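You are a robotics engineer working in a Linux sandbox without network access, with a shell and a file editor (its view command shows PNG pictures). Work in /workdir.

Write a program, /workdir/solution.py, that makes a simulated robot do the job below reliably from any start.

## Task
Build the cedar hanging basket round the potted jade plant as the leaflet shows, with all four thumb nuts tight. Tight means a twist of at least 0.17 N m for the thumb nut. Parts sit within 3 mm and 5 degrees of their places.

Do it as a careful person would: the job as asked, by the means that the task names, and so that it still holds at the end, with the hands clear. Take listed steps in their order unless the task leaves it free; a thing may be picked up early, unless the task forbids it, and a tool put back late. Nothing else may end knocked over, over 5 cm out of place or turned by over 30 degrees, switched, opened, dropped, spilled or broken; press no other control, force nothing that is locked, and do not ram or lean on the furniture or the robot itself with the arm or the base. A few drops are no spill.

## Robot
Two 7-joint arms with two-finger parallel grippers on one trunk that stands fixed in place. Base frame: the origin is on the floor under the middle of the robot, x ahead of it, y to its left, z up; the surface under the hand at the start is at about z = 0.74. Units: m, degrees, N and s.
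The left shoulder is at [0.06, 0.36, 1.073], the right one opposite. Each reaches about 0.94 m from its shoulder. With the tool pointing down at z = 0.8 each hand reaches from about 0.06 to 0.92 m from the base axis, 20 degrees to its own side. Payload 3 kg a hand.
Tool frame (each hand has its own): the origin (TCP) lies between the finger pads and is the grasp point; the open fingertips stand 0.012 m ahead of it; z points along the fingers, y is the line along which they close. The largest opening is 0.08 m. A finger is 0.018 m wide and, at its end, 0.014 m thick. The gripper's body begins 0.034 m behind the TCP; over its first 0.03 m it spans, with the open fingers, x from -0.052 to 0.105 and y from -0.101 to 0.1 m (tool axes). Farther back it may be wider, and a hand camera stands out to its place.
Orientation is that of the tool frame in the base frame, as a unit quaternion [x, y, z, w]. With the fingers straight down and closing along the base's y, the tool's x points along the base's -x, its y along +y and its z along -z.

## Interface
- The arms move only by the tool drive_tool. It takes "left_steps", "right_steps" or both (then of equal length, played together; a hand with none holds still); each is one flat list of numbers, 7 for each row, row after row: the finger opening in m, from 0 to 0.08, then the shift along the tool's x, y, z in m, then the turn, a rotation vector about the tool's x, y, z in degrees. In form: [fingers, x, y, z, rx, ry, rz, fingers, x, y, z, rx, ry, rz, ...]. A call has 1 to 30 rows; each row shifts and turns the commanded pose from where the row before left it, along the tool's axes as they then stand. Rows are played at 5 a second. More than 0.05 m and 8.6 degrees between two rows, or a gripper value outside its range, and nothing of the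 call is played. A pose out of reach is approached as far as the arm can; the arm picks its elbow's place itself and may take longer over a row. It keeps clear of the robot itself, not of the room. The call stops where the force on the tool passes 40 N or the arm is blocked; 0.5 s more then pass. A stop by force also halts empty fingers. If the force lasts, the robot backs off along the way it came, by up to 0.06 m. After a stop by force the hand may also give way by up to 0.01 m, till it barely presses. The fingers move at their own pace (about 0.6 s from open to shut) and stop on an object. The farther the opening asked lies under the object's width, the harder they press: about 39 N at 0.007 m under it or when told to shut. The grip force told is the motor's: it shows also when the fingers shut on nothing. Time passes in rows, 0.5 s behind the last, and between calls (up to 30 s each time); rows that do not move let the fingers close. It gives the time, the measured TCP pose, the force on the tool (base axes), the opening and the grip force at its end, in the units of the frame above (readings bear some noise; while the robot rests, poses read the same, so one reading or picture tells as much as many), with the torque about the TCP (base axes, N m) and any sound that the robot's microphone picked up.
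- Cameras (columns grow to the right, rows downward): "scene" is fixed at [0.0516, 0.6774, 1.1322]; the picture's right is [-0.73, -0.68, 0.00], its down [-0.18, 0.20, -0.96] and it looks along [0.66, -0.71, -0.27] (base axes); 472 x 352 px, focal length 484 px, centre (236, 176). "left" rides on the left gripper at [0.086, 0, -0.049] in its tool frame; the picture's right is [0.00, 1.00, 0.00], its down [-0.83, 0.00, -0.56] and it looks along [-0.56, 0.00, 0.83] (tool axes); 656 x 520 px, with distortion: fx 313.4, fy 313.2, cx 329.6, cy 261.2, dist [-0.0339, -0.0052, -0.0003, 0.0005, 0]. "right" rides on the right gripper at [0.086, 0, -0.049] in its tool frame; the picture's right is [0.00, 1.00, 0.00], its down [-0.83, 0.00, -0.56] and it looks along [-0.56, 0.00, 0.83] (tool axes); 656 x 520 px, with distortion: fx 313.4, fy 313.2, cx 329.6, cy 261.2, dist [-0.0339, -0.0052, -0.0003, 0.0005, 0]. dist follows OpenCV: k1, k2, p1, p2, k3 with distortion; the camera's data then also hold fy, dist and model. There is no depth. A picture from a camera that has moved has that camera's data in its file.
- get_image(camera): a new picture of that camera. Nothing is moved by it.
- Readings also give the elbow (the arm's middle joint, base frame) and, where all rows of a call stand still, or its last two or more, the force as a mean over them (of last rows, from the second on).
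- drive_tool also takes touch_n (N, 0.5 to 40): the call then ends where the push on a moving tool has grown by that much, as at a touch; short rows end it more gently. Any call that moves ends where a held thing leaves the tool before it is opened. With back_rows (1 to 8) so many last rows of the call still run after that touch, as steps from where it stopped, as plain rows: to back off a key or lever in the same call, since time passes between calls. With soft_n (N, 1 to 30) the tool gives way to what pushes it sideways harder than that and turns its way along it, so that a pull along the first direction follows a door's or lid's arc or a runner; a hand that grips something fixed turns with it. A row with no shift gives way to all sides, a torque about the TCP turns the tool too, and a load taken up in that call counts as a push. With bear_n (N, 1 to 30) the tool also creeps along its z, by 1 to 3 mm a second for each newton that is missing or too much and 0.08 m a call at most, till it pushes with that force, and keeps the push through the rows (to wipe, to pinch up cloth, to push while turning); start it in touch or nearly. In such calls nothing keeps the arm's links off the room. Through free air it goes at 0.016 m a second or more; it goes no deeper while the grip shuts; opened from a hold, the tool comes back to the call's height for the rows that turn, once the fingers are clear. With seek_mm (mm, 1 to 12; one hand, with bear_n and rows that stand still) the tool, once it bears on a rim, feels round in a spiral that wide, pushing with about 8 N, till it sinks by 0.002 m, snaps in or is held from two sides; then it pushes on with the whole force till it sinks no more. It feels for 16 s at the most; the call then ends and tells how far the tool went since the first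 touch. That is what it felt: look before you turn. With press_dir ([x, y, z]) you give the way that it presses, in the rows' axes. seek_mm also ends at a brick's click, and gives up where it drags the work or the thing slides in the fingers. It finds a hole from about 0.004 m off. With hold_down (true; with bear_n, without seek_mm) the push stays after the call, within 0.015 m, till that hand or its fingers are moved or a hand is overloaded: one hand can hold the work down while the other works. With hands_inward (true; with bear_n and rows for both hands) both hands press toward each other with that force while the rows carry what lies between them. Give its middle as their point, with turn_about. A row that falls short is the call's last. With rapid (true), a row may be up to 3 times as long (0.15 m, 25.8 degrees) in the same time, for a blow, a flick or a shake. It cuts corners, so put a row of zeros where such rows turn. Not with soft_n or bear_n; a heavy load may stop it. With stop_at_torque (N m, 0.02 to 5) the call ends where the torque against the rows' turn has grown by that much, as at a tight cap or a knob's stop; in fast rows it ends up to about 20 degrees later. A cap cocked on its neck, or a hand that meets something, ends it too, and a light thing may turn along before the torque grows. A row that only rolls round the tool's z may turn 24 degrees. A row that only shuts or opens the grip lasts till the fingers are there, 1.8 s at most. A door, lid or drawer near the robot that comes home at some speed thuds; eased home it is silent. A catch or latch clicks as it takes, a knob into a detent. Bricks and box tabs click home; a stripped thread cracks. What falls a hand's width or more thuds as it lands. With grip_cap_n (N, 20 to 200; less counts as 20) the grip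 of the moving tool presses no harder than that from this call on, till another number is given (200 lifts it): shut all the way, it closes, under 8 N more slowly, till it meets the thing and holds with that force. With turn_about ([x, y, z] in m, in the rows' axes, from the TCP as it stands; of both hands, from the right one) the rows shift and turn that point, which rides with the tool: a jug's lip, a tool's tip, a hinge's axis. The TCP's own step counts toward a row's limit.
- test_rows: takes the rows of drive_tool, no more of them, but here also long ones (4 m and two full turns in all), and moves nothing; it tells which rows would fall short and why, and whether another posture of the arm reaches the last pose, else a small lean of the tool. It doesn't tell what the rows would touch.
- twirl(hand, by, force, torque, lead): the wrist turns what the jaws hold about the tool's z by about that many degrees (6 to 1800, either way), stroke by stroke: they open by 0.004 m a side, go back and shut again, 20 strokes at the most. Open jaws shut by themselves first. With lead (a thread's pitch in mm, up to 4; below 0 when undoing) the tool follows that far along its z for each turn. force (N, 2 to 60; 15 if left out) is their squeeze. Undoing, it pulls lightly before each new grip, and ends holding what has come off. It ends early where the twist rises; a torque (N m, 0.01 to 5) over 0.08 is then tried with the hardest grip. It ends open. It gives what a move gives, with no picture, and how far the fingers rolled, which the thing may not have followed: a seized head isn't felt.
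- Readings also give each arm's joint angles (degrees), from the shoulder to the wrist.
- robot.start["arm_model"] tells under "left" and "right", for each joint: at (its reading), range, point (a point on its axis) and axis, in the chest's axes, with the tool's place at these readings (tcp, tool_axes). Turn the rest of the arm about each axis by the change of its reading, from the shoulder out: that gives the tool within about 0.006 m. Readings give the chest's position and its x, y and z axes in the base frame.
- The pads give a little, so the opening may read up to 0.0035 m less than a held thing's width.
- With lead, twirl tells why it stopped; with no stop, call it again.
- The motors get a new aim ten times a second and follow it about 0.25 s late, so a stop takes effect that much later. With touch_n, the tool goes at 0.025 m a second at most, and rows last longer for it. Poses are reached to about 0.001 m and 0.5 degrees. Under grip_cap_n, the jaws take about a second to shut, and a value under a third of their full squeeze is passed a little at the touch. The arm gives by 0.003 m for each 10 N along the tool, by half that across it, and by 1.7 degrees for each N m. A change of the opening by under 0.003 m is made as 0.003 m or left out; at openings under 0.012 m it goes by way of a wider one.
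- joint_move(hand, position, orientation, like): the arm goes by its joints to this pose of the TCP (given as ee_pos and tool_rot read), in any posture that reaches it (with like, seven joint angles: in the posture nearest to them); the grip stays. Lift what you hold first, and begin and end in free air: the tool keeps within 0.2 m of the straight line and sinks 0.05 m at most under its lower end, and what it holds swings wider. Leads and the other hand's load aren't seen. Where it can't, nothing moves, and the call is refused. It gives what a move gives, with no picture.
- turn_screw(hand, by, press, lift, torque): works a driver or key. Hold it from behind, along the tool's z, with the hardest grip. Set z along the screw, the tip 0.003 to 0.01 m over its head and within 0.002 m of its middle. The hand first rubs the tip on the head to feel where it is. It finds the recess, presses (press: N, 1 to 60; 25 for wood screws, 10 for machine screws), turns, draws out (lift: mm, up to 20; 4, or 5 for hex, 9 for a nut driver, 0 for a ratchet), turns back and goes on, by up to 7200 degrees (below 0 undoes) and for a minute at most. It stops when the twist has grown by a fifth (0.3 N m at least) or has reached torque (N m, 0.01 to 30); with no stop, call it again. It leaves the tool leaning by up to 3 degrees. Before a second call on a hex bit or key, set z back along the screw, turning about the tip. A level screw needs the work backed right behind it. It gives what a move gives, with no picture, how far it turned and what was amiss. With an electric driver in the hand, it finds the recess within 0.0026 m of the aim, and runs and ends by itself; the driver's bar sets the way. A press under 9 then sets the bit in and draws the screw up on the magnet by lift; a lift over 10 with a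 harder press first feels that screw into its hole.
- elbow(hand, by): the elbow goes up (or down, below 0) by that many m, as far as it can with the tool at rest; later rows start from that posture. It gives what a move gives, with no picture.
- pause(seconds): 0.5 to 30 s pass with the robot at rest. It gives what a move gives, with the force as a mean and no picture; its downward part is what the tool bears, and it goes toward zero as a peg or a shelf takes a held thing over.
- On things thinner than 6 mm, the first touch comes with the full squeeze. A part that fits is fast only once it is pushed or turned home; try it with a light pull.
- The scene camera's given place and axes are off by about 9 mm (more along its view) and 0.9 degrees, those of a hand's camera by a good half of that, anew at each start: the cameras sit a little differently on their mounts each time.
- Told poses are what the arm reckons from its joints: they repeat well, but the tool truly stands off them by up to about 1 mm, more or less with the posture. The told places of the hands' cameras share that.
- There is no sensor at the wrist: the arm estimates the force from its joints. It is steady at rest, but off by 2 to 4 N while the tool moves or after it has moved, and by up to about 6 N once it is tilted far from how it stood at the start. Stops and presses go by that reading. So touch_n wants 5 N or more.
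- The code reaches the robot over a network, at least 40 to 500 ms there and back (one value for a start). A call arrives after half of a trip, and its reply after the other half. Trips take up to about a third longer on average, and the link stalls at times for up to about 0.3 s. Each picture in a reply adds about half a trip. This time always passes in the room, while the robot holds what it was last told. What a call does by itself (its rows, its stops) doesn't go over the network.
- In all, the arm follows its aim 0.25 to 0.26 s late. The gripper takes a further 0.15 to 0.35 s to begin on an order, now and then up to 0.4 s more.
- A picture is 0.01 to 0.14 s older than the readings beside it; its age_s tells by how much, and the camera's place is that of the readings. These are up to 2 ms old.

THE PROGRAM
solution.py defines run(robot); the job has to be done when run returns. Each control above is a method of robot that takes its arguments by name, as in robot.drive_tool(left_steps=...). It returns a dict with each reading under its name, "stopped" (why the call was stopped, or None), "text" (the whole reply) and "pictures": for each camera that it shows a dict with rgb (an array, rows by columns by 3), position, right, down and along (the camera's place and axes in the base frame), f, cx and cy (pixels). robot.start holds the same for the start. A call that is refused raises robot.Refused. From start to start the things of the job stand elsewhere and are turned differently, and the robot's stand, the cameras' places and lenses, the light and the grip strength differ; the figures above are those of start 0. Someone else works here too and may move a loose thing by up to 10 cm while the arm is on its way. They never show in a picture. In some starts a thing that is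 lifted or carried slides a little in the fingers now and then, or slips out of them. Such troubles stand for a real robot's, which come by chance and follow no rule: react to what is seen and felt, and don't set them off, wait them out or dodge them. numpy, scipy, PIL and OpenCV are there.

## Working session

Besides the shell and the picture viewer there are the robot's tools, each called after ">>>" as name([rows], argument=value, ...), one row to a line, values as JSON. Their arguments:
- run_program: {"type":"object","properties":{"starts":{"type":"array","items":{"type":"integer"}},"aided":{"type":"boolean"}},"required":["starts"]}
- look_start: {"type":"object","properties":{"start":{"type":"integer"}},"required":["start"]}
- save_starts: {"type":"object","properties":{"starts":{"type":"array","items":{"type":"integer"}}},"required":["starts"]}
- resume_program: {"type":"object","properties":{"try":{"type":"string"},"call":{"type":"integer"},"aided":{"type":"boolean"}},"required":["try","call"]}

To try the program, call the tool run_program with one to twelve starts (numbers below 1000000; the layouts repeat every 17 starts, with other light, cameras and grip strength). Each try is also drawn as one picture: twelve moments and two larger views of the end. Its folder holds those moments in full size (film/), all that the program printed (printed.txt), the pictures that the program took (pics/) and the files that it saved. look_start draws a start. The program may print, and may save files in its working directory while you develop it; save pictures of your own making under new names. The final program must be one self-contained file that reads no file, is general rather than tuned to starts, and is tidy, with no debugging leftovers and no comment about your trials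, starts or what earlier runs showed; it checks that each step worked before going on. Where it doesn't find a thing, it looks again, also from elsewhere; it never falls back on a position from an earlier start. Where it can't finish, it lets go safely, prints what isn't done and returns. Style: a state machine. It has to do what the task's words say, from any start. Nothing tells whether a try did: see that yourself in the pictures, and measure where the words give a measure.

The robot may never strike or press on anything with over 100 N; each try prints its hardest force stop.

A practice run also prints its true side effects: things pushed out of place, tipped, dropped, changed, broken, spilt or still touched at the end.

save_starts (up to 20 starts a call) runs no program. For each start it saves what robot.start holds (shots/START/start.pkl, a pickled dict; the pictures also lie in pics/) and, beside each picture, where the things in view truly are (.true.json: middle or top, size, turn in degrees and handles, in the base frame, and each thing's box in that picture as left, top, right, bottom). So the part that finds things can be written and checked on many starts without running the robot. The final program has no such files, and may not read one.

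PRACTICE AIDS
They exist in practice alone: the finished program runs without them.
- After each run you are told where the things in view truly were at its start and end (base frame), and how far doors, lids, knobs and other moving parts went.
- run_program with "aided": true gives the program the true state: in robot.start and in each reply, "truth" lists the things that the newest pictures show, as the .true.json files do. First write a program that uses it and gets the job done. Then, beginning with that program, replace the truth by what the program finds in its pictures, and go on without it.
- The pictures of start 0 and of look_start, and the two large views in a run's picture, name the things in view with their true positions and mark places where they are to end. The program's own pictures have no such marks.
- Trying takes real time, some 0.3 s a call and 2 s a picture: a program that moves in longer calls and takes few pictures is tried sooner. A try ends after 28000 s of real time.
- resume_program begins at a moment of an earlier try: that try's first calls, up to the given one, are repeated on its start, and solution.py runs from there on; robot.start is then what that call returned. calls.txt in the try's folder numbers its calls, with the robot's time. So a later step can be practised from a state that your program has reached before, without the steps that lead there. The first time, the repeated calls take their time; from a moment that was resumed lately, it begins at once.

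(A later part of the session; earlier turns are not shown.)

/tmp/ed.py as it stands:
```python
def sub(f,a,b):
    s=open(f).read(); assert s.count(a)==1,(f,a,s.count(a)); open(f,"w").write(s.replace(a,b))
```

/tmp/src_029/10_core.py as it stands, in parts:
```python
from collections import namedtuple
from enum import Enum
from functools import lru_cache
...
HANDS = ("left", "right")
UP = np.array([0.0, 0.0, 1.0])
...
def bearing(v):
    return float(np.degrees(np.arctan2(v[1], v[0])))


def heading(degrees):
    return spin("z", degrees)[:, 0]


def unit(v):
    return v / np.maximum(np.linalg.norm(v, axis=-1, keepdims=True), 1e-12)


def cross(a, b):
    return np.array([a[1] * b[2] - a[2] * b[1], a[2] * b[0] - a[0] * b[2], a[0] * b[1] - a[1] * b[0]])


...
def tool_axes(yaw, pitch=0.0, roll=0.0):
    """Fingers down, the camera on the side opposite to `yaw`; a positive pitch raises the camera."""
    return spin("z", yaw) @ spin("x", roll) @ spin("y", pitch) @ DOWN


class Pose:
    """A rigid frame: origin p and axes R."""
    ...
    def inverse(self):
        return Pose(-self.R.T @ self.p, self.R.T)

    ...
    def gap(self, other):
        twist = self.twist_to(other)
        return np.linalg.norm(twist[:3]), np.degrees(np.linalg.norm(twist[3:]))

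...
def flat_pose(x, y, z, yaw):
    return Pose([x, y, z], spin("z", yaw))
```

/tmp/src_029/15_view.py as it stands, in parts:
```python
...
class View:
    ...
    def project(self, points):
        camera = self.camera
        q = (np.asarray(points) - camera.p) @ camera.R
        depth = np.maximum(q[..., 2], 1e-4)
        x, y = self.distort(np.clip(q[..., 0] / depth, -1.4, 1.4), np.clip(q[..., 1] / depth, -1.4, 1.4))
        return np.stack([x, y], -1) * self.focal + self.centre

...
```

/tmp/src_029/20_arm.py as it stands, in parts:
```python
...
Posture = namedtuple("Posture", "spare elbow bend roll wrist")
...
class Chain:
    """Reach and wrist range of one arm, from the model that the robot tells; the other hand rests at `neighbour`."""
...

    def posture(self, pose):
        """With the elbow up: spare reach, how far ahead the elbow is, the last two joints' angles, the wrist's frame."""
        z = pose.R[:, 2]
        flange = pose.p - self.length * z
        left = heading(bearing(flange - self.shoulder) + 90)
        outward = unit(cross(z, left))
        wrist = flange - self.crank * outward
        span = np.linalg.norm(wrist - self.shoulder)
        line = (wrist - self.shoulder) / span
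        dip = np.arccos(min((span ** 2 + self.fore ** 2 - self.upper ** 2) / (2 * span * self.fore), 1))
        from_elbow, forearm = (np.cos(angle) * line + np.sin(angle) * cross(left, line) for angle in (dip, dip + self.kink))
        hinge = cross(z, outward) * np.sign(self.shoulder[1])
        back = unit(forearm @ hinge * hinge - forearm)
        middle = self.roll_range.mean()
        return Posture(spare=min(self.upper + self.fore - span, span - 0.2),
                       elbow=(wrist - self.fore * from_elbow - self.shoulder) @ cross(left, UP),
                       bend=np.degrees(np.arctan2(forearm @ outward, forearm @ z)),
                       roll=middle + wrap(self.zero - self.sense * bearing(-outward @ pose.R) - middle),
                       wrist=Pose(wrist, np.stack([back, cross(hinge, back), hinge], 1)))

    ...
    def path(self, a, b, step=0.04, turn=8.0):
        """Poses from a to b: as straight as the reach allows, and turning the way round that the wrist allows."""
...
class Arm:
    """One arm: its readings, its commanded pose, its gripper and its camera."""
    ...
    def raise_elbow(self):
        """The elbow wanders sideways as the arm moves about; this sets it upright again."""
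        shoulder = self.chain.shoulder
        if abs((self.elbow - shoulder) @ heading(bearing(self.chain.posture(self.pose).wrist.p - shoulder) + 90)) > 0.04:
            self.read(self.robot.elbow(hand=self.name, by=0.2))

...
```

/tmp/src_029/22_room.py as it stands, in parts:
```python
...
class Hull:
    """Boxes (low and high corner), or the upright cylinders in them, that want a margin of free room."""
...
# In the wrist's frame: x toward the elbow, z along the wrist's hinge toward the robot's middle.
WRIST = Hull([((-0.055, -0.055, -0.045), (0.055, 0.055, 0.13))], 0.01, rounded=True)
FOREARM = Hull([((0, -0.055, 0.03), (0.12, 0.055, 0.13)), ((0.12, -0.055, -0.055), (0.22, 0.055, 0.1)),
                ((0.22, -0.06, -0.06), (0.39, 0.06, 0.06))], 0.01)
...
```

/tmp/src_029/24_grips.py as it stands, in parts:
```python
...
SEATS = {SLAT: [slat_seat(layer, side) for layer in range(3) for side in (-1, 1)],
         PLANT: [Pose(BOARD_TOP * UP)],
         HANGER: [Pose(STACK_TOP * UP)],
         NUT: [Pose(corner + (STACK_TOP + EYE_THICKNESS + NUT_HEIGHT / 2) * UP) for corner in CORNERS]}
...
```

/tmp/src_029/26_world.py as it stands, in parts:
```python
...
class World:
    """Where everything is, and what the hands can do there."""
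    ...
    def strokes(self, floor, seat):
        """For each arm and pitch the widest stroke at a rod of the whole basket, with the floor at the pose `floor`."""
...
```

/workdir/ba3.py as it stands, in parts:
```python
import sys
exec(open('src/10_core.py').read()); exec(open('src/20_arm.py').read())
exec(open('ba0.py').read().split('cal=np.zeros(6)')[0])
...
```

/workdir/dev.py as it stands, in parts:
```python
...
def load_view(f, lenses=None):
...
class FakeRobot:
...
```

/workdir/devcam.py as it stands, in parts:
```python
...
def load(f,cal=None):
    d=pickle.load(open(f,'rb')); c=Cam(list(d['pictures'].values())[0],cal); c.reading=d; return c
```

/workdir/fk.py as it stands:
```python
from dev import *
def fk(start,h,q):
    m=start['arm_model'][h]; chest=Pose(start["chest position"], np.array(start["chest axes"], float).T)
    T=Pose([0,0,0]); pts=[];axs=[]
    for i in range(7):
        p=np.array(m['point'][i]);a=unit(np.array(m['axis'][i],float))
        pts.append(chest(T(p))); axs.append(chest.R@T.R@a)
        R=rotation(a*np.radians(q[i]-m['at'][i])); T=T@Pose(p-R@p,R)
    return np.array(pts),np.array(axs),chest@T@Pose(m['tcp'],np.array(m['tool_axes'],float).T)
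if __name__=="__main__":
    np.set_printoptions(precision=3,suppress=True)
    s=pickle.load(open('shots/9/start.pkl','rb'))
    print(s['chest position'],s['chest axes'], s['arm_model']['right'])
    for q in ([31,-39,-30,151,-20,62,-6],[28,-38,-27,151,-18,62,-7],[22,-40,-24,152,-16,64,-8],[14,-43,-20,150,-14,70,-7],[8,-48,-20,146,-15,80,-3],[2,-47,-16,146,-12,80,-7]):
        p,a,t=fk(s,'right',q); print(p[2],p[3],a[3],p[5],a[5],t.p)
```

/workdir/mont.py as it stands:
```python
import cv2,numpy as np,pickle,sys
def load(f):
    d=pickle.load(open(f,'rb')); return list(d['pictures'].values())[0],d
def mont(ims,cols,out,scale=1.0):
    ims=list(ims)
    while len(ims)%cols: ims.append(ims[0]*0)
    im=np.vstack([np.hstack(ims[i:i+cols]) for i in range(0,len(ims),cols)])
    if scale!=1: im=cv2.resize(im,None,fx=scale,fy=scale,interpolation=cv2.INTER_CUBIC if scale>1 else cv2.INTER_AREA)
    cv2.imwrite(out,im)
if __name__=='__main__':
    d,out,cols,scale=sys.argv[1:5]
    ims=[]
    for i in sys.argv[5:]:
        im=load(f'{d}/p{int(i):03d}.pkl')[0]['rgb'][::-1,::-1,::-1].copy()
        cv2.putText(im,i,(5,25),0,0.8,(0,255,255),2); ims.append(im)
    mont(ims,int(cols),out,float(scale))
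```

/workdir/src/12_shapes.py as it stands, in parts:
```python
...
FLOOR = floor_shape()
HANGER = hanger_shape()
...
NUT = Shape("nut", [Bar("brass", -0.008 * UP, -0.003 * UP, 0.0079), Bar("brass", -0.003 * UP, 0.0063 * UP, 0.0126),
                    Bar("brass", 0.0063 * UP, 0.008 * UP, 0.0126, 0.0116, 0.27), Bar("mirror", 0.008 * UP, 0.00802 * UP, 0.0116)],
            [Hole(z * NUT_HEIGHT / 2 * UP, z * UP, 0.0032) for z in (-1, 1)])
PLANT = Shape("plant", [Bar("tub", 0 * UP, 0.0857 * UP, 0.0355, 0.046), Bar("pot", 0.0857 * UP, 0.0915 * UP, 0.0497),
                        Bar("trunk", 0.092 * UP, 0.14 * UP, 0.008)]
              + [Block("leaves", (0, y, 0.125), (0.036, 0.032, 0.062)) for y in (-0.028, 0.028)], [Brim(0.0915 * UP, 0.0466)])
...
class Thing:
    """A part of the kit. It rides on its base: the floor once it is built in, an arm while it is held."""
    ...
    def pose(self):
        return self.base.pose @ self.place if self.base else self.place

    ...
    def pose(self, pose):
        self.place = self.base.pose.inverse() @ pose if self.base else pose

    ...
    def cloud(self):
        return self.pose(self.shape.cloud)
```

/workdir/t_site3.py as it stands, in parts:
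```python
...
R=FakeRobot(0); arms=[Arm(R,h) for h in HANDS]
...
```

```bash
cd /workdir; python3 t_fore.py 2>&1 | head -40; cat > t_fore5.py <<'E'
from fk import *
np.set_printoptions(precision=3,suppress=True)
rows=pickle.load(open('/tmp/rows.pkl','rb'))
# closest non-contact approach per direction bin
best={}
for i,r in enumerate(rows):
    if r['H'] is None or r['leant']: continue
    pts=Pose(*r['W']).inverse()(Pose(*r['H'])(HANGER.cloud[HANGER.cloud[:,2]>0.1]))
    d=np.linalg.norm(pts-np.clip(pts[:,2:],0,0.08)*UP,axis=1)
    p=pts[d.argmin()]
    if d.min()>0.09: continue
    key=(int(round(bearing(p*(1,np.sign(p[1]),1))/30)*30),int(p[2]/0.01))
    if key not in best or d.min()<best[key][0]: best[key]=(d.min(),p,r['run'][-11:],r['h'])
for k in sorted(best): print(k,"%.3f"%best[k][0],*best[k][1:])
E
python3 t_fore5.py
```

```text
0 757.0 up to 12 top [0.026 0.048 0.064] hub [0.009 0.078 0.061] near [[0.016 0.045 0.064]] maxz 0.066 minz 0.061
0 759.3 up to 34 top [0.031 0.049 0.067] hub [0.012 0.077 0.064] near [[0.021 0.045 0.067]] maxz 0.069 minz 0.064
10 1004.1 up to 30 top [0.013 0.049 0.08 ] hub [-0.005  0.079  0.076] near [[0.002 0.047 0.08 ]] maxz 0.082 minz 0.076
10 1116.4 up to 12 top [ 0.109 -0.093  0.144] hub [ 0.084 -0.069  0.147] near [[ 0.053 -0.022  0.14 ]] maxz 0.164 minz 0.135
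10 1799.3 up to 32 top [0.017 0.053 0.082] hub [-0.     0.083  0.078] near [[0.007 0.05  0.081]] maxz 0.084 minz 0.077
11 1417.1 up to 11 top [0.006 0.036 0.106] hub [-0.014  0.064  0.101] near [[0.004 0.036 0.106]] maxz 0.122 minz 0.085
11 1660.7 up to 31 top [0.013 0.043 0.099] hub [-0.008  0.07   0.094] near [[0.011 0.042 0.099]] maxz 0.115 minz 0.079
11 1781.7 up to 13 top [0.005 0.036 0.106] hub [-0.016  0.064  0.101] near [[0.004 0.036 0.106]] maxz 0.122 minz 0.085
11 1905.0 up to 13 top [0.005 0.036 0.104] hub [-0.017  0.063  0.1  ] near [[0.003 0.036 0.104]] maxz 0.120 minz 0.084
11 2028.1 up to 14 top [0.011 0.033 0.106] hub [-0.011  0.06   0.101] near [[0.009 0.032 0.105]] maxz 0.122 minz 0.085
(30, 12) 0.088 [0.053 0.052 0.128] 026_start11 left
(30, 13) 0.060 [0.008 0.003 0.14 ] 026_start10 left
(30, 14) 0.089 [0.051 0.038 0.142] /026_start0 left
(60, 7) 0.050 [0.02  0.046 0.079] 026_start11 left
(60, 8) 0.046 [0.017 0.042 0.085] 026_start11 left
(60, 11) 0.077 [0.025 0.062 0.118] 026_start11 left
(60, 12) 0.074 [0.016 0.055 0.127] /026_start0 left
(60, 13) 0.078 [0.016 0.056 0.131] /026_start0 left
(60, 14) 0.088 [0.017 0.062 0.14 ] 029_start15 left
(90, 6) 0.059 [0.005 0.058 0.07 ] 026_start10 left
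(90, 7) 0.055 [0.    0.055 0.075] 026_start10 left
(90, 8) 0.053 [-0.004  0.053  0.083] 026_start10 left
(90, 9) 0.054 [0.008 0.05  0.098] 026_start11 left
(90, 11) 0.070 [0.012 0.059 0.116] 026_start11 left
(90, 12) 0.088 [ 0.004 -0.074  0.128] 029_start11 right
(90, 13) 0.076 [-0.008  0.046  0.139] 026_start10 left
(90, 14) 0.079 [-0.01   0.045  0.144] 026_start10 left
(120, 11) 0.042 [-0.01  -0.013  0.119] 026_start10 left
(120, 12) 0.059 [-0.028  0.032  0.121] 029_start15 left
(120, 13) 0.075 [-0.032 -0.04   0.135] /029_start9 right
(120, 14) 0.078 [-0.012  0.042  0.145] 026_start10 left
(120, 15) 0.083 [-0.017  0.04   0.151] 026_start11 left
(120, 16) 0.088 [-0.023  0.026  0.16 ] 026_start11 left
(150, 11) 0.046 [-0.023 -0.02   0.115] 029_start11 right
(150, 12) 0.050 [-0.029 -0.01   0.12 ] 029_start15 right
(150, 13) 0.059 [-0.013  0.006  0.137] 026_start10 left
(150, 14) 0.076 [-0.037  0.019  0.143] 029_start15 left
(150, 15) 0.089 [-0.041  0.032  0.152] 029_start11 left
(180, 12) 0.050 [-0.014 -0.001  0.128] 026_start10 left
(180, 13) 0.059 [-0.031  0.004  0.13 ] /029_start9 right
(180, 14) 0.072 [-0.039  0.008  0.14 ] 029_start15 left
(180, 15) 0.090 [-0.051 -0.009  0.153] /029_start8 right
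```

```bash
cd /workdir; cp -r src /tmp/src_030pre; cat > /tmp/e1.py <<'E'
import sys; sys.path.insert(0,'/tmp')
from ed import sub
sub('src/20_arm.py','''    def posture(self, pose):
        """With the elbow up: spare reach, how far ahead the elbow is, the last two joints' angles, the wrist's frame."""
        z = pose.R[:, 2]
        flange = pose.p - self.length * z
        left = heading(bearing(flange - self.shoulder) + 90)
        outward = unit(cross(z, left))
        wrist = flange - self.crank * outward
        span = np.linalg.norm(wrist - self.shoulder)
        line = (wrist - self.shoulder) / span
        dip = np.arccos(min((span ** 2 + self.fore ** 2 - self.upper ** 2) / (2 * span * self.fore), 1))
        from_elbow, forearm = (np.cos(angle) * line + np.sin(angle) * cross(left, line) for angle in (dip, dip + self.kink))
        hinge = cross(z, outward) * np.sign(self.shoulder[1])
        back = unit(forearm @ hinge * hinge - forearm)
        middle = self.roll_range.mean()
        return Posture(spare=min(self.upper + self.fore - span, span - 0.2),
                       elbow=(wrist - self.fore * from_elbow - self.shoulder) @ cross(left, UP),
''','''    def reach_to(self, wrist):
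        """With the elbow up: the distance to the wrist, how far ahead the elbow is, and the forearm's direction."""
        x, y, z = wrist - self.shoulder
        out, span = math.hypot(x, y), math.hypot(x, y, z)
        dip = math.acos(min((span ** 2 + self.fore ** 2 - self.upper ** 2) / (2 * span * self.fore), 1))
        slope = math.atan2(z, out) - dip - self.kink
        return span, out - self.fore * math.cos(slope + self.kink), np.array([x, y, out * math.tan(slope)]) * math.cos(slope) / out

    def posture(self, pose):
        """Spare reach, how far ahead the elbow is, the last two joints' angles, and the wrist's frame."""
        z = pose.R[:, 2]
        flange = pose.p - self.length * z
        ahead = unit(cross(z, cross(UP, flange - self.shoulder)))
        aside, forearm = cross(z, ahead), self.reach_to(flange - self.crank * ahead)[2]
        outward = unit(max(forearm @ ahead + 0.15, 0.2) * ahead + (forearm @ aside) * aside)     # a sideways lean swings the wrist round
        wrist = flange - self.crank * outward
        span, elbow, forearm = self.reach_to(wrist)
        hinge = cross(z, outward) * np.sign(self.shoulder[1])
        back = unit(forearm @ hinge * hinge - forearm)
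        middle = self.roll_range.mean()
        return Posture(spare=min(self.upper + self.fore - span, span - 0.2), elbow=elbow,
''')
sub('src/10_core.py','''from collections import namedtuple
''','''import math
from collections import namedtuple
''')
sub('src/10_core.py','''def unit(v):
    return v / np.maximum(np.linalg.norm(v, axis=-1, keepdims=True), 1e-12)
''','''def unit(v):
    return v / np.sqrt((v * v).sum(-1, keepdims=True) + 1e-24)
''')
sub('src/22_room.py','''WRIST = Hull([((-0.055, -0.055, -0.045), (0.055, 0.055, 0.13))], 0.01, rounded=True)
FOREARM = Hull([((0, -0.055, 0.03), (0.12, 0.055, 0.13)),''','''WRIST = Hull([((-r, -r, -0.045), (r, r, z)) for r, z in ((0.053, 0.1), (0.046, 0.115), (0.036, 0.125), (0.022, 0.131))], 0.01, rounded=True)
FOREARM = Hull([((0.02, -0.05, 0.03), (0.12, 0.05, 0.11)), ((0.02, -0.035, 0.11), (0.12, 0.035, 0.13)),
               ''')
E
python3 /tmp/e1.py; grep -n "unit(" src/[0-9]*.py | grep -v "unit(np\|unit(cross" | head -30; cat > t_fore6.py <<'E'
from fk import *
import time
np.set_printoptions(precision=3,suppress=True)
rows=pickle.load(open('/tmp/rows.pkl','rb'))
ch={}
for r in rows:
    if (r['run'],r['h']) not in ch: ch[r['run'],r['h']]=Chain(r['S'][0],Pose(*r['S'][1:]),np.zeros(3))
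sel=[r for r in rows if abs(r['el'])<0.015]
E=[];t=time.time()
for r in sel:
    P=ch[r['run'],r['h']].posture(Pose(*r['tool']))
    E.append([*P.wrist.gap(Pose(*r['W'])),abs(P.roll-r['q'][6]),abs(P.bend-r['q'][5])])
E=np.array(E); print(np.percentile(E,[50,90,99,100],axis=0).T.round(3).tolist(),time.time()-t)
for i in np.argsort(-E[:,1])[:12]: print(E[i],sel[i]['line'][:150])
E
python3 t_fore6.py; python3 t_site3.py
```

```text
src/10_core.py:50:def unit(v):
src/12_shapes.py:95:                outward = cosine * unit(across) + sine * np.cross(self.axis, unit(across)) + 0 * along
src/12_shapes.py:127:        return np.full(len(self.round), unit(eye - self.middle) @ self.normal > 0.2)
src/12_shapes.py:143:        return self.round @ unit(at_height(eye, 0)) > 0.85
src/12_shapes.py:179:        bends = [r * unit(corner) + z * UP for r, z in ((0.102, 0.003), (0.075, 0.003), (0.066, 0.05), (0.007, 0.172))]
src/16_fit.py:46:        depth, behind = first_hits(eye, unit(view.rays(beside)), [thing] + view.held + [t for t in scene if t is not thing])
src/17_calib.py:101:            return (np.cross(unit(meet(eyes, rays, labels)[labels] - eyes), rays) * views[0].focal[0]).ravel()
src/20_arm.py:28:        self.kink = np.arccos(abs(axes[4] @ unit(points[5] - points[3])))
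src/20_arm.py:49:        outward = unit(max(forearm @ ahead + 0.15, 0.2) * ahead + (forearm @ aside) * aside)     # a sideways lean swings the wrist round
src/20_arm.py:53:        back = unit(forearm @ hinge * hinge - forearm)
src/20_arm.py:73:            pose = pose.shifted((lack + 0.001) * unit(inward))
src/26_world.py:194:            way = unit(at_height(-(thing.pose @ grip.pose).R[:, 2], 0))
src/26_world.py:195:            if way @ unit(arm.chain.shoulder - thing.pose.p) < 0.3:
src/30_skills.py:173:        arm.go(arm.aim.shifted(-0.004 * unit(shift)), step=0.005)
src/30_skills.py:174:        slat.pose, pivot = slat.pose.shifted(shift - 0.003 * unit(shift)), Pose(arm.pose.p)
[[0.002, 0.005, 0.014, 0.042], [1.617, 3.689, 9.687, 157.512], [1.441, 3.429, 9.349, 27.522], [0.534, 1.323, 2.4, 3.339]] 0.2634711265563965
[  0.036 157.512  23.64    0.625]   667.0     . 341 r [ 0.4194 -0.1798  0.7766] yaw 80.1 tilt 26.4 F [-1.1  0.9  0.5] Tz -0.02 w 0.024 g40 q [  19   18    8  148   97   18 -148] el 0.0
[ 0.042 27.555 27.522  0.86 ]  1109.4     . 441 r [ 0.4505 -0.2703  0.7572] yaw 20.0 tilt 9.9 F [-0.9  2.   2.1] Tz -0.09 w 0.0346 g0 q [ 11  24  -4 156 -24 -10  11] el -0.01   

[ 0.042 27.553 27.521  0.83 ]  1111.1     . 443 r [ 0.4505 -0.2703  0.757 ] yaw 20.0 tilt 9.9 F [-0.8  1.7  2.1] Tz -0.08 w 0.0238 g40 q [ 11  24  -4 156 -24 -10  11] el -0.01   

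[ 0.041 26.856 26.83   0.563]  1113.4     . 444 r [ 0.4506 -0.2696  0.777 ] yaw 20.0 tilt 9.9 F [-0.6  2.2  0.7] Tz -0.28 w 0.0238 g40 q [  7  19  -1 158 -25  -7  12] el -0.02   

[ 0.039 26.079 25.925  2.654]  1239.0     . 524 r [ 0.42   -0.1192  0.7766] yaw 19.9 tilt 9.7 F [-0.4  0.6  0.9] Tz -0.02 w 0.0238 g40 q [ 28  21  -3 149 -49   0  55] el -0.03   

[ 0.038 24.955 24.903  1.795]   465.1     . 242 l [0.84   0.1491 0.7692] yaw -175.8 tilt 44.8 F [ 2.6  1.4 -0.9] Tz -0.12 w 0.0596 g0 q [ 13  64  -2  72 -83  10 -84] el 0.04   

[ 0.035 23.226 23.206  1.437]   147.2     . 81 l [0.4209 0.0597 0.7565] yaw -19.9 tilt 10.2 F [-0.9 -0.1  1.5] Tz -0.15 w 0.024 g39 q [ 38  28  -4 142 -44   0  58] el 0.02 STOP sto
[ 0.035 22.9   22.856  1.056]  1104.7     . 439 r [ 0.4497 -0.2691  0.8177] yaw 20.1 tilt 10.0 F [0.2 0.8 1.5] Tz -0.03 w 0.0346 g0 q [ -6  10  13 160 -23   0   9] el -0.03   

[ 0.033 21.798 21.742  1.873]   145.4     . 80 l [0.4208 0.0591 0.7624] yaw -19.9 tilt 10.3 F [ 0.3 -1.4 -0.2] Tz -0.07 w 0.024 g40 q [ 37  26  -3 143 -44   1  58] el 0.02   

[ 0.03  19.588 19.416  2.438]  1229.9     . 519 r [ 0.4203 -0.1197  0.8168] yaw 19.9 tilt 10.2 F [-0.6  1.5  2. ] Tz 0.09 w 0.0348 g0 q [ 17  13  10 153 -40   5  46] el -0.03   

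[ 0.029 19.179 19.152  1.406]   149.6     . 82 l [0.4206 0.0594 0.7758] yaw -19.9 tilt 10.2 F [ 0.8  0.1 -1.3] Tz -0.15 w 0.0352 g0 q [ 34  24   0 144 -42   3  56] el 0.03   

[ 0.028 18.118 18.11   1.077]   143.8     . 78 l [0.4206 0.0603 0.7763] yaw -19.9 tilt 9.8 F [ 1.1  0.8 -0.2] Tz -0.07 w 0.024 g39 q [ 33  24   1 144 -42   4  55] el 0.03   

yaw -15
  x 0.5  84  84  80  75  70  80  85
  x 0.54  79  79  85  70  65  65  75
  x 0.58  60  55  65  80  65  60  65
  x 0.62  60  35  40  50  55  55  50
  x 0.66   0  10  20  25  35  30  40
yaw -10
  x 0.5  85  80  80  75  70  80  75
  x 0.54  80  80  85  80  75  70  75
  x 0.58  55  70  80  85  75  65  65
  x 0.62  55  45  55  60  75  60  60
  x 0.66  10  20  30  40  45  50  50
yaw -5
  x 0.5  85  75  80  80  85  75  80
  x 0.54  80  75  80  85  80  70  70
  x 0.58  70  70  85  85  80  70  65
  x 0.62  50  55  70  80  85  75  65
  x 0.66  20  30  40  50  55  60  65
yaw 0
  x 0.5  90  80  80  80  85  80  80
  x 0.54  80  80  70  85  85  85  70
  x 0.58  75  70  75  80  90  80  75
  x 0.62  55  70  75  90  85  90  75
  x 0.66  30  45  55  65  70  65  55
yaw 5
  x 0.5  95  85  80  75  85  80  80
  x 0.54  85  80  70  70  80  85  80
  x 0.58  75  70  65  70  80  90  85
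  x 0.62  60  60  65  75  85  80  70
  x 0.66  45  55  65  60  55  50  40
yaw 10
  x 0.5 100  85  75  80  70  75  80
  x 0.54  85  75  75  70  75  80  85
  x 0.58  70  70  65  65  75  85  80
  x 0.62  65  55  60  60  75  60  55
  x 0.66  40  45  50  50  45  40  30
```

```bash
cd /workdir; cat > t_site4.py <<'E'
from dev import *
R=FakeRobot(0); arms=[Arm(R,h) for h in HANDS]
W=World(arms,0.74,[Thing(FLOOR,flat_pose(.5,0,.74,0))],None,np.empty((0,3)))
for f in ((0.57,-0.06,0),(0.55,-0.14,-10),(0.55,-0.04,0),(0.61,-0.078,-6)):
    F=flat_pose(f[0],f[1],.74,f[2]); print(f)
    top=F(SEATS[HANGER][0](HANGER.cloud[HANGER.cloud[:,2]>.1]))
    for seat in SEATS[NUT]:
        for s in W.strokes(F,seat):
            if s.width>40:
                c=[]
                for yaw in np.linspace(s.low,s.high,7):
                    P=s.arm.chain.posture(Pose(F(seat.p)+0.009*UP,tool_axes(yaw,s.pitch)))
                    pts=P.wrist.inverse()(top); c.append(np.linalg.norm(pts-np.clip(pts[:,2:],0,0.08)*UP,axis=1).min()-0.052)
                print("  ",seat.p[:2],s.arm.name,s.pitch,"%.0f %.0f"%(s.low,s.high),np.round(1000*np.array(c)).astype(int))
E
python3 t_site4.py
```

```text
(0.57, -0.06, 0)
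   [0.08 0.08] left -20 -150 -80 [22 26 29 30 28 25 23]
   [0.08 0.08] right -20 -185 -130 [17 23 29 34 38 41 43]
   [0.08 0.08] left -26 -170 -75 [28 38 44 46 43 35 25]
   [-0.08  0.08] left -10 -100 20 [131 145 159 167 166 160 150]
   [-0.08  0.08] right -10 -50 20 [ 87  89  91  93  95  98 100]
   [-0.08  0.08] left -20 -100 25 [106 122 152 187 176 165 148]
   [-0.08  0.08] right -20 -30 25 [ 99  98  97  97  98 101 109]
   [-0.08  0.08] left -26 -105 10 [ 88  94 128 187 193 174 156]
   [-0.08 -0.08] left -10 -20 45 [91 90 89 87 86 84 82]
   [-0.08 -0.08] right -10 -20 100 [152 162 165 155 137 121 109]
   [-0.08 -0.08] left -20 -25 30 [105 101 100  99  99 100 100]
   [-0.08 -0.08] right -20 -25 100 [148 167 183 168 107  87  79]
   [-0.08 -0.08] left -26 -25 20 [100  98  99 100 103 105 108]
   [-0.08 -0.08] right -26 -15 105 [155 181 195 149  91  68  66]
   [ 0.08 -0.08] right -26 85 165 [23 31 37 39 38 33 26]
(0.55, -0.14, -10)
   [0.08 0.08] left -20 -160 -90 [22 26 29 31 29 26 24]
   [0.08 0.08] right -20 -195 -135 [17 24 30 35 38 41 42]
   [0.08 0.08] left -26 -165 -85 [39 45 48 47 43 36 28]
   [0.08 0.08] right -26 -215 -135 [16 30 42 51 58 62 64]
   [-0.08  0.08] left -10 -110 10 [126 140 154 165 166 161 151]
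   [-0.08  0.08] right -10 -50 10 [80 81 83 84 86 88 90]
   [-0.08  0.08] left -20 -110 15 [106 124 151 184 181 170 154]
   [-0.08  0.08] right -20 -30 15 [87 85 82 80 79 80 88]
   [-0.08  0.08] left -26 -115 15 [ 92 103 126 190 189 168 153]
   [-0.08 -0.08] left -10 -30 40 [98 97 96 95 93 91 88]
   [-0.08 -0.08] right -10 -30 90 [150 161 166 160 141 123 110]
   [-0.08 -0.08] left -20 -35 30 [117 113 110 109 109 109 108]
   [-0.08 -0.08] right -20 -25 90 [145 171 185 169 111  74  73]
   [-0.08 -0.08] left -26 -35 20 [115 114 112 113 115 117 118]
   [-0.08 -0.08] right -26 -15 95 [165 185 195 149  94  55  58]
   [ 0.08 -0.08] right -26 80 155 [24 32 36 38 37 33 26]
(0.55, -0.04, 0)
   [0.08 0.08] left -20 -145 -90 [22 24 26 26 26 24 21]
   [0.08 0.08] right -20 -185 -125 [16 24 30 35 39 41 43]
   [0.08 0.08] left -26 -175 -80 [22 34 41 44 42 36 24]
   [-0.08  0.08] left -10 -100 20 [128 143 158 167 166 160 149]
   [-0.08  0.08] right -10 -45 20 [84 86 88 90 91 93 95]
   [-0.08  0.08] left -20 -100 25 [100 113 149 186 176 163 146]
   [-0.08  0.08] right -20 -30 25 [ 96  95  94  93  93  95 101]
   [-0.08  0.08] left -26 -105 0 [ 81  84 116 173 197 183 164]
   [-0.08 -0.08] left -10 -20 45 [89 88 87 85 84 82 81]
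   [-0.08 -0.08] right -10 -20 100 [151 161 166 160 143 126 113]
   [-0.08 -0.08] left -20 -25 30 [100  97  95  95  96  96  97]
   [-0.08 -0.08] right -20 -25 100 [146 164 182 178 118  89  81]
   [-0.08 -0.08] right -26 -10 105 [159 182 196 155  97  67  67]
   [ 0.08 -0.08] right -26 85 165 [23 31 37 39 38 34 27]
(0.61, -0.078, -6)
   [0.08 0.08] left -20 -151 -91 [22 25 27 28 27 24 22]
   [0.08 0.08] left -26 -151 -81 [42 46 47 45 40 34 27]
   [-0.08  0.08] left -10 -106 14 [121 134 149 161 166 162 152]
   [-0.08  0.08] right -10 -51 14 [87 89 91 92 94 96 98]
   [-0.08  0.08] left -20 -106 19 [102 119 143 180 183 172 157]
   [-0.08  0.08] right -20 -36 19 [101 100  99  99 100 103 109]
   [-0.08  0.08] left -26 -111 19 [ 89 100 113 182 192 170 155]
   [-0.08  0.08] right -26 -26 19 [105 101  98  94  91  95 106]
   [-0.08 -0.08] left -10 -26 49 [103 102 100  99  97  94  91]
   [-0.08 -0.08] right -10 -26 94 [151 161 166 161 145 129 116]
   [-0.08 -0.08] left -20 -31 34 [123 118 115 113 113 112 111]
   [-0.08 -0.08] right -20 -31 94 [149 166 182 179 120  98  88]
   [-0.08 -0.08] left -26 -31 29 [121 118 116 117 118 120 121]
   [-0.08 -0.08] right -26 -16 99 [159 182 196 156  99  76  73]
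   [ 0.08 -0.08] right -26 74 164 [21 32 38 41 39 33 24]
```

```bash
cd /workdir; cat > /tmp/e1.py <<'E'
import sys; sys.path.insert(0,'/tmp')
from ed import sub
sub('src/20_arm.py','''        if abs((self.elbow - shoulder) @ heading(bearing(self.chain.posture(self.pose).wrist.p - shoulder) + 90)) > 0.04:
''','''        outward = heading(bearing(self.chain.posture(self.pose).wrist.p - shoulder) + 90 * self.side)
        if not -0.02 < (self.elbow - shoulder) @ outward < 0.05:
''')
E
python3 /tmp/e1.py; for s in 9 11 15 8; do echo == $s; awk '/STATE plant/{f=1} /STATE hanger/{f=0} f' runs/029_start$s/log.txt | grep -v "    \. " | sed -n '/-> line_up/,$p' | cut -c1-170; awk '/STATE check/{f=1} f' runs/029_start$s/log.txt | grep "plant\|floor" | cut -c1-170; done
```

```text
== 9
  757.4   -> line_up [ 0.04 -0.5   0.  ]
  760.5   look 159 right
  760.5       fit plant held 1.00/53 by [ 0.1 -0.3 -0. ] [-0.2 -0.   0. ] ERR [-0.1  0.5  1.3] yaw -0.6 tilt 0.4/0
  760.5       fit plant held 1.00/53 by [ 0.  -0.4  7.8] [-0.3  0.   0. ] ERR [-0.1  0.5  1.1] yaw -0.6 tilt 0.3/0
  760.5       fit plant held 1.00/53 by [ 0.  -0.5 15.6] [-0.3  0.   0. ] ERR [-0.1  0.5  1. ] yaw -0.6 tilt 0.3/0
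  770.6   look 160 right
  770.6       fit floor [160] 0.83/404 by [-0.1  0.1 -0.3] [0. 0. 0.] ERR [-0.3  0.1  1.1] yaw 0.4 tilt 0.0/0
  770.6       fit floor [160] 0.80/211 by [ 0.1 -0.1  0.3] [ 0.  0. -0.] ERR [-0.3  0.   1.4] yaw 0.4 tilt 0.0/0
  770.6       fit plant [160] 0.85/60 by [-0.2  0.2  0.4] [ 0.  0. -0.] ERR [0.4 0.  1.3] yaw -0.5 tilt 0.0/0
  770.6       fit plant [160] 0.85/60 by [-0. -0. -0.] [ 0.  0. -0.] ERR [0.4 0.  1.3] yaw -0.5 tilt 0.0/0
  773.1   look 161 right
  773.1 STATE plant call 428
 1197.0 STATE plant call 608
 2059.3       fit floor [237] 0.76/223 by [-0.3 -0.2 -0.3] [0.  0.  0.1] ERR [-0.6  0.2  0. ] yaw -0.1 tilt 0.0/0
 2059.3       fit floor [236, 237] 0.75/251 by [ 0.1 -0.5  0.4] [ 0.   0.  -0.2] ERR [-0.6 -0.2  0.4] yaw -0.3 tilt 0.0/0
 2059.3       fit plant [236, 237] 0.83/118 by [ 2.3 -0.3  1.1] [0. 0. 0.] ERR [ 0.4 -0.6  1.1] yaw 0.3 tilt 0.0/0
== 11
  584.0   -> line_up [-0.05 -0.24  0.  ]
  587.5   look 108 right
  587.5       fit plant held 1.00/53 by [-0.1 -0.3 -0. ] [-0.2  0.   0. ] ERR [-0.9 -0.5 -0.5] yaw -0.5 tilt 0.6/0
  587.5       fit plant held 1.00/53 by [-0.1 -0.2  7.9] [-0.1  0.1  0. ] ERR [-0.9 -0.5 -0.6] yaw -0.5 tilt 0.6/0
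  587.5       fit plant held 1.00/53 by [-0.1 -0.2 15.8] [-0.1  0.1  0. ] ERR [-0.9 -0.5 -0.7] yaw -0.5 tilt 0.7/0
  598.2   look 109 right
  598.2       fit floor [109] 0.89/359 by [-0.1  0.1  0.1] [ 0.  0. -0.] ERR [-0.5 -0.2 -0. ] yaw 0.3 tilt 0.0/0
  598.2       fit floor [109] 0.90/183 by [ 0.1 -0.1 -0.1] [ 0.  0. -0.] ERR [-0.4 -0.3 -0.1] yaw 0.3 tilt 0.0/0
  598.2       fit plant [109] 0.90/59 by [ 1.3  0.4 -0.1] [0. 0. 0.] ERR [-0.2 -0.4 -0.7] yaw -0.5 tilt 0.0/0
  598.2       fit plant [109] 0.90/59 by [ 0.  -0.  -0.1] [0. 0. 0.] ERR [-0.2 -0.5 -0.8] yaw -0.5 tilt 0.0/0
  601.1   look 110 right
  614.5   look 111 right
  614.5       fit floor [111] 0.87/359 by [-0.1  0.3  0.2] [0. 0. 0.] ERR [-0.5 -0.1  0.1] yaw 0.3 tilt 0.0/0
  614.5       fit floor [111] 0.86/186 by [ 0.  -0.1 -0.2] [ 0.  0. -0.] ERR [-0.5 -0.2 -0.1] yaw 0.3 tilt 0.0/0
  614.5       fit plant [111] 0.73/59 by [-0.2  0.1  0.4] [ 0.  0. -0.] ERR [ 0.3 -0.2 -0.4] yaw -0.7 tilt 0.0/0
  614.5       fit plant [111] 0.71/59 by [-0.1  0.   0. ] [ 0.  0. -0.] ERR [ 0.2 -0.2 -0.3] yaw -0.7 tilt 0.0/0
  617.4   look 112 right
  617.4 STATE plant call 316
 1776.2       fit floor [162] 0.79/207 by [0.  0.3 0.2] [0.  0.  0.1] ERR [ 0.4  0.6 -0.3] yaw 0.3 tilt 0.0/0
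 1776.2       fit floor [161, 162] 0.73/233 by [-0.   0.2  0.1] [ 0.  0. -0.] ERR [ 0.3  0.7 -0.2] yaw 0.3 tilt 0.0/0
 1776.2       fit plant [161, 162] 0.56/118 by [ 2.1 -2.6  0.3] [0. 0. 0.] ERR [ 1.2  0.1 -0.5] yaw -0.0 tilt 0.0/0
== 15
  555.0   -> line_up [-0.25 -0.4   0.  ]
  558.2   look 103 right
  558.2       fit plant held 0.87/54 by [-0.1 -0.1  0.1] [-0.1  0.   0. ] ERR [-0.1  0.5  0.9] yaw -0.7 tilt 0.4/0
  558.2       fit plant held 0.89/54 by [-0.1 -0.2  7.9] [-0.1  0.1  0. ] ERR [-0.   0.5  0.7] yaw -0.7 tilt 0.4/0
  558.2       fit plant held 0.89/54 by [-0.1 -0.3 15.8] [-0.2  0.1 -0. ] ERR [-0.   0.5  0.6] yaw -0.7 tilt 0.4/0
  568.6   look 104 right
  568.6       fit floor [104] 0.79/345 by [ 0.   0.2 -0.2] [0. 0. 0.] ERR [-0.2  1.   0.4] yaw 0.3 tilt 0.0/0
  568.6       fit floor [104] 0.75/191 by [0.  0.  0.1] [ 0.  0. -0.] ERR [-0.2  1.   0.5] yaw 0.2 tilt 0.0/0
  568.6       fit plant [104] 0.75/60 by [-0.2  0.1  0.9] [0. 0. 0.] ERR [-0.6  0.6  1.1] yaw -0.8 tilt 0.0/0
  568.6       fit plant [104] 0.75/60 by [0.  0.  0.1] [0. 0. 0.] ERR [-0.5  0.7  1.2] yaw -0.8 tilt 0.0/0
  571.2   look 105 right
  571.2 STATE plant call 306
 1532.0 STATE plant call 654
 1781.7       fit floor [180] 0.77/217 by [-0.1 -0.1  0.2] [ 0.  0. -0.] ERR [-0.   0.7 -0. ] yaw 0.1 tilt 0.0/0
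 1781.7       fit floor [179, 180] 0.72/243 by [ 0.6 -0.3 -0.1] [ 0.   0.  -0.1] ERR [ 0.5  0.3 -0.1] yaw 0.0 tilt 0.0/0
 1781.7       fit plant [179, 180] 0.65/120 by [ 3.  -1.7  0.4] [ 0.  0. -0.] ERR [ 1.2  0.3 -0.2] yaw 1.2 tilt 0.0/0
== 8
  754.4   -> line_up [ 0.06 -0.12  0.  ]
  757.9   look 135 right
  757.9       fit plant held 1.00/53 by [ 0.1 -0.  -0.1] [0. 0. 0.] ERR [-0.3  0.5 -0.8] yaw -0.8 tilt 0.3/0
  757.9       fit plant held 1.00/53 by [-0.   0.   7.8] [0.1 0.1 0. ] ERR [-0.3  0.5 -1. ] yaw -0.8 tilt 0.2/0
  757.9       fit plant held 1.00/53 by [-0.   0.1 15.6] [0.1 0.1 0. ] ERR [-0.3  0.5 -1.1] yaw -0.8 tilt 0.2/0
  768.5   look 136 right
  768.5       fit floor [136] 0.87/371 by [-0.2 -0.  -0.5] [0. 0. 0.] ERR [-0.7  0.2 -0.8] yaw 0.4 tilt 0.0/0
  768.5       fit floor [136] 0.84/194 by [0.1 0.  0.4] [ 0.  0. -0.] ERR [-0.6  0.2 -0.4] yaw 0.4 tilt 0.0/0
  768.5       fit plant [136] 0.85/60 by [ 0.4 -0.   1. ] [ 0.  0. -0.] ERR [-0.2  0.9  0.2] yaw -0.7 tilt 0.0/0
  768.5       fit plant [136] 0.87/60 by [-0.1 -0.   0.3] [ 0.  0. -0.] ERR [-0.2  0.9  0.4] yaw -0.7 tilt 0.0/0
  771.4   look 137 right
  771.4 STATE plant call 394
 1935.8       fit floor [188] 0.80/224 by [-0.1 -0.  -0.1] [0.  0.  0.3] ERR [-0.3  0.8 -0.9] yaw 0.6 tilt 0.0/0
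 1935.8       fit floor [187, 188] 0.75/244 by [ 0.  -0.5  0.3] [ 0.   0.  -0.2] ERR [-0.2  0.3 -0.6] yaw 0.4 tilt 0.0/0
 1935.8       fit plant [187, 188] 0.67/122 by [ 1.6 -1.   1. ] [ 0.  0. -0.] ERR [ 0.8 -0.  -0.1] yaw 0.1 tilt 0.0/0
```

```bash
cd /workdir; cat > t_pl.py <<'E'
from dev import *
for st in sys.argv[1:]:
    d='runs/'+st; print(st); last=None; F=None
    for f in sorted(glob.glob(d+'/v*.pkl')):
        x=pickle.load(open(f,'rb')); T=x['truth'] or []
        fl=[t for t in T if t['name']=='basket floor']; pl=[t for t in T if t['name']=='potted jade plant']
        if fl and pl:
            F=flat_pose(*fl[0]['centre'],fl[0]['yaw']); o=F.inverse()(np.array(pl[0]['centre']))
            if np.hypot(*o[:2])<0.01 and o[2]<0.045:
                cur=np.r_[1000*o[:2],1000*np.array(fl[0]['centre'][:2]),fl[0]['yaw'],pl[0]['yaw']]
                if last is None or np.abs(cur-last).max()>0.15: print("  ",f[-7:-4],"%.0f"%x['clock'],np.round(cur,1),"base off",np.round(1000*(np.array(pl[0]['centre'])-fl[0]['centre'])[:2],1))
                last=cur
E
python3 t_pl.py 029_start9 029_start11 029_start15 029_start8; grep -n "STATE\|TIGHTEN\|START_NUT" runs/029_start11/log.txt | tail -22 | cut -c1-100
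```

```text
029_start9
   160 771 [  0.   0. 549. -41.  90.  91.] base off [0. 0.]
   174 833 [ -1.   0. 549. -41.  90.  91.] base off [ 0. -1.]
   178 1095 [  1.   0. 550. -39.  89.  90.] base off [0. 1.]
   208 1234 [  1.  -1. 549. -39.  90.  90.] base off [1. 1.]
   212 1518 [  0.1  -1.  544.  -36.   85.   85. ] base off [1. 0.]
   224 1792 [  0.1  -1.  543.  -37.   84.   84. ] base off [1. 0.]
   235 2043 [  0.2  -2.  543.  -38.   84.   85. ] base off [2. 0.]
029_start11
   109 598 [ -1.   1. 571. -59. -90. -89.] base off [1. 1.]
   111 614 [  0.  -1. 571. -59. -90. -89.] base off [-1.  0.]
   126 681 [  0.   0. 570. -59. -90. -89.] base off [0. 0.]
   130 954 [  1.   0. 571. -59. -90. -90.] base off [ 0. -1.]
   136 987 [  0.   0. 571. -60. -90. -90.] base off [0. 0.]
   140 1220 [  0.   0. 569. -60. -91. -91.] base off [0. 0.]
   150 1496 [  2.    0.1 569.  -61.  -92.  -92. ] base off [ 0. -2.]
   160 1756 [  1.9   1.1 569.  -62.  -93.  -91. ] base off [ 1. -2.]
029_start15
   104 569 [  -1.    -0.2  550.  -141.  -100.   -99. ] base off [0. 1.]
   121 638 [  -0.8   -1.2  550.  -141.  -100.   -99. ] base off [-1.  1.]
   125 879 [  -0.8   -1.2  551.  -139.  -101.  -100. ] base off [-1.  1.]
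   132 919 [  -1.    -0.2  551.  -138.  -101.  -100. ] base off [0. 1.]
   136 1156 [   0.4   -1.9  550.  -135.  -103.  -102. ] base off [-2.  0.]
   143 1190 [   0.2   -1.   549.  -135.  -103.  -102. ] base off [-1.  0.]
   147 1414 [   1.9    0.4  549.  -135.  -103.  -101. ] base off [ 0. -2.]
   154 1447 [   1.2   -0.7  549.  -136.  -103.  -101. ] base off [-1. -1.]
   178 1764 [   0.5    2.2  549.  -136.  -103.  -102. ] base off [ 2. -1.]
029_start8
   136 768 [  0.   0. 611. -78. -96. -95.] base off [0. 0.]
   150 834 [ -1.   -0.1 611.  -78.  -96.  -95. ] base off [0. 1.]
   155 1093 [ -0.1   1.  610.  -76.  -96.  -95. ] base off [1. 0.]
   161 1128 [ -1.   -0.1 611.  -77.  -96.  -95. ] base off [0. 1.]
   165 1380 [  0.   0. 607. -75. -98. -97.] base off [0. 0.]
   175 1648 [  1.    0.1 607.  -76.  -98.  -97. ] base off [ 0. -1.]
   186 1918 [ -0.2   1.  607.  -76.  -99.  -97. ] base off [1. 0.]
691:  617.4 STATE plant call 316
692:  617.4 STATE hanger call 316
741:  651.1 STATE hanger call 334
742:  651.1 STATE nuts call 334
743:  651.1 START_NUT right BUILD nut [ 0.4199 -0.1792  0.7478] yaw 0 -> [ 0.6511 -0.1388  0.8437] y
794:  685.5 STATE nuts call 354
795:  685.5 TIGHTEN [ 0.651  -0.1391  0.8485]
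885:  954.4 STATE nuts call 435
886:  954.4 START_NUT left BUILD nut [0.5461 0.1588 0.7478] yaw -0 -> [0.6507 0.0209 0.8422] yaw -3 
931:  991.0 STATE nuts call 454
932:  991.0 TIGHTEN [0.6512 0.0189 0.8479]
1004: 1220.3 STATE nuts call 517
1005: 1220.3 START_NUT right BUILD nut [ 0.4205 -0.1194  0.7478] yaw 0 -> [0.4915 0.0214 0.8421] yaw
1050: 1256.0 STATE nuts call 536
1051: 1256.0 TIGHTEN [0.4924 0.0212 0.8474]
1114: 1495.7 STATE nuts call 590
1115: 1495.7 START_NUT right BUILD nut [ 0.5987 -0.4035  0.7478] yaw 0 -> [ 0.486  -0.1378  0.8431] 
1160: 1530.4 STATE nuts call 609
1161: 1530.4 TIGHTEN [ 0.4862 -0.1371  0.8476]
1223: 1756.0 STATE nuts call 662
1224: 1756.0 STATE check call 662
1247: 1776.2 STATE stop call 670
```

```bash
cd /workdir; cat > t_leaf.py <<'E'
from dev import *
ims=[]
for run,n in (('029_start11',112),('029_start15',105),('029_start9',161),('029_start11',150),('029_start11',160),('029_start11',161)):
    v=load_view('runs/%s/v%03d.pkl'%(run,n))
    P=[t for t in v.world if t.shape is PLANT][0]
    px=v.project(P.cloud); lo,hi=px.min(0),px.max(0); c=(lo+hi)/2; h=(hi-lo).max()/2+8; k=500/(2*h)
    M=np.array([[-k,0,250+k*c[0]],[0,-k,250+k*c[1]]])
    im=cv2.warpAffine(v.rgb[...,::-1].copy(),M,(500,500),flags=cv2.INTER_CUBIC)
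    for s in PLANT.solids:
        if s.material=='leaves':
            C=np.array([s.middle+s.half*(2*np.array(i)-1) for i in np.ndindex(2,2,2)])
            q=np.c_[v.project(P.pose(C)),np.ones(8)]@M.T
            for i in range(8):
                for j in range(i):
                    if bin(i^j).count('1')==1: cv2.line(im,tuple(q[i].astype(int)),tuple(q[j].astype(int)),(0,255,255),1)
    ims.append(im)
mont(ims,3,'/workdir/v/m.png',1.0)
print([t for t in v.truth if 'plant' in t['name']])
E
python3 t_leaf.py
```

```text
[{'name': 'potted jade plant', 'centre': [0.57, -0.064, 0.83], 'size': [0.1, 0.1, 0.156], 'yaw': -91.0, 'tilt': 0, 'foot_top_z': [0.752, 0.908]}]
```

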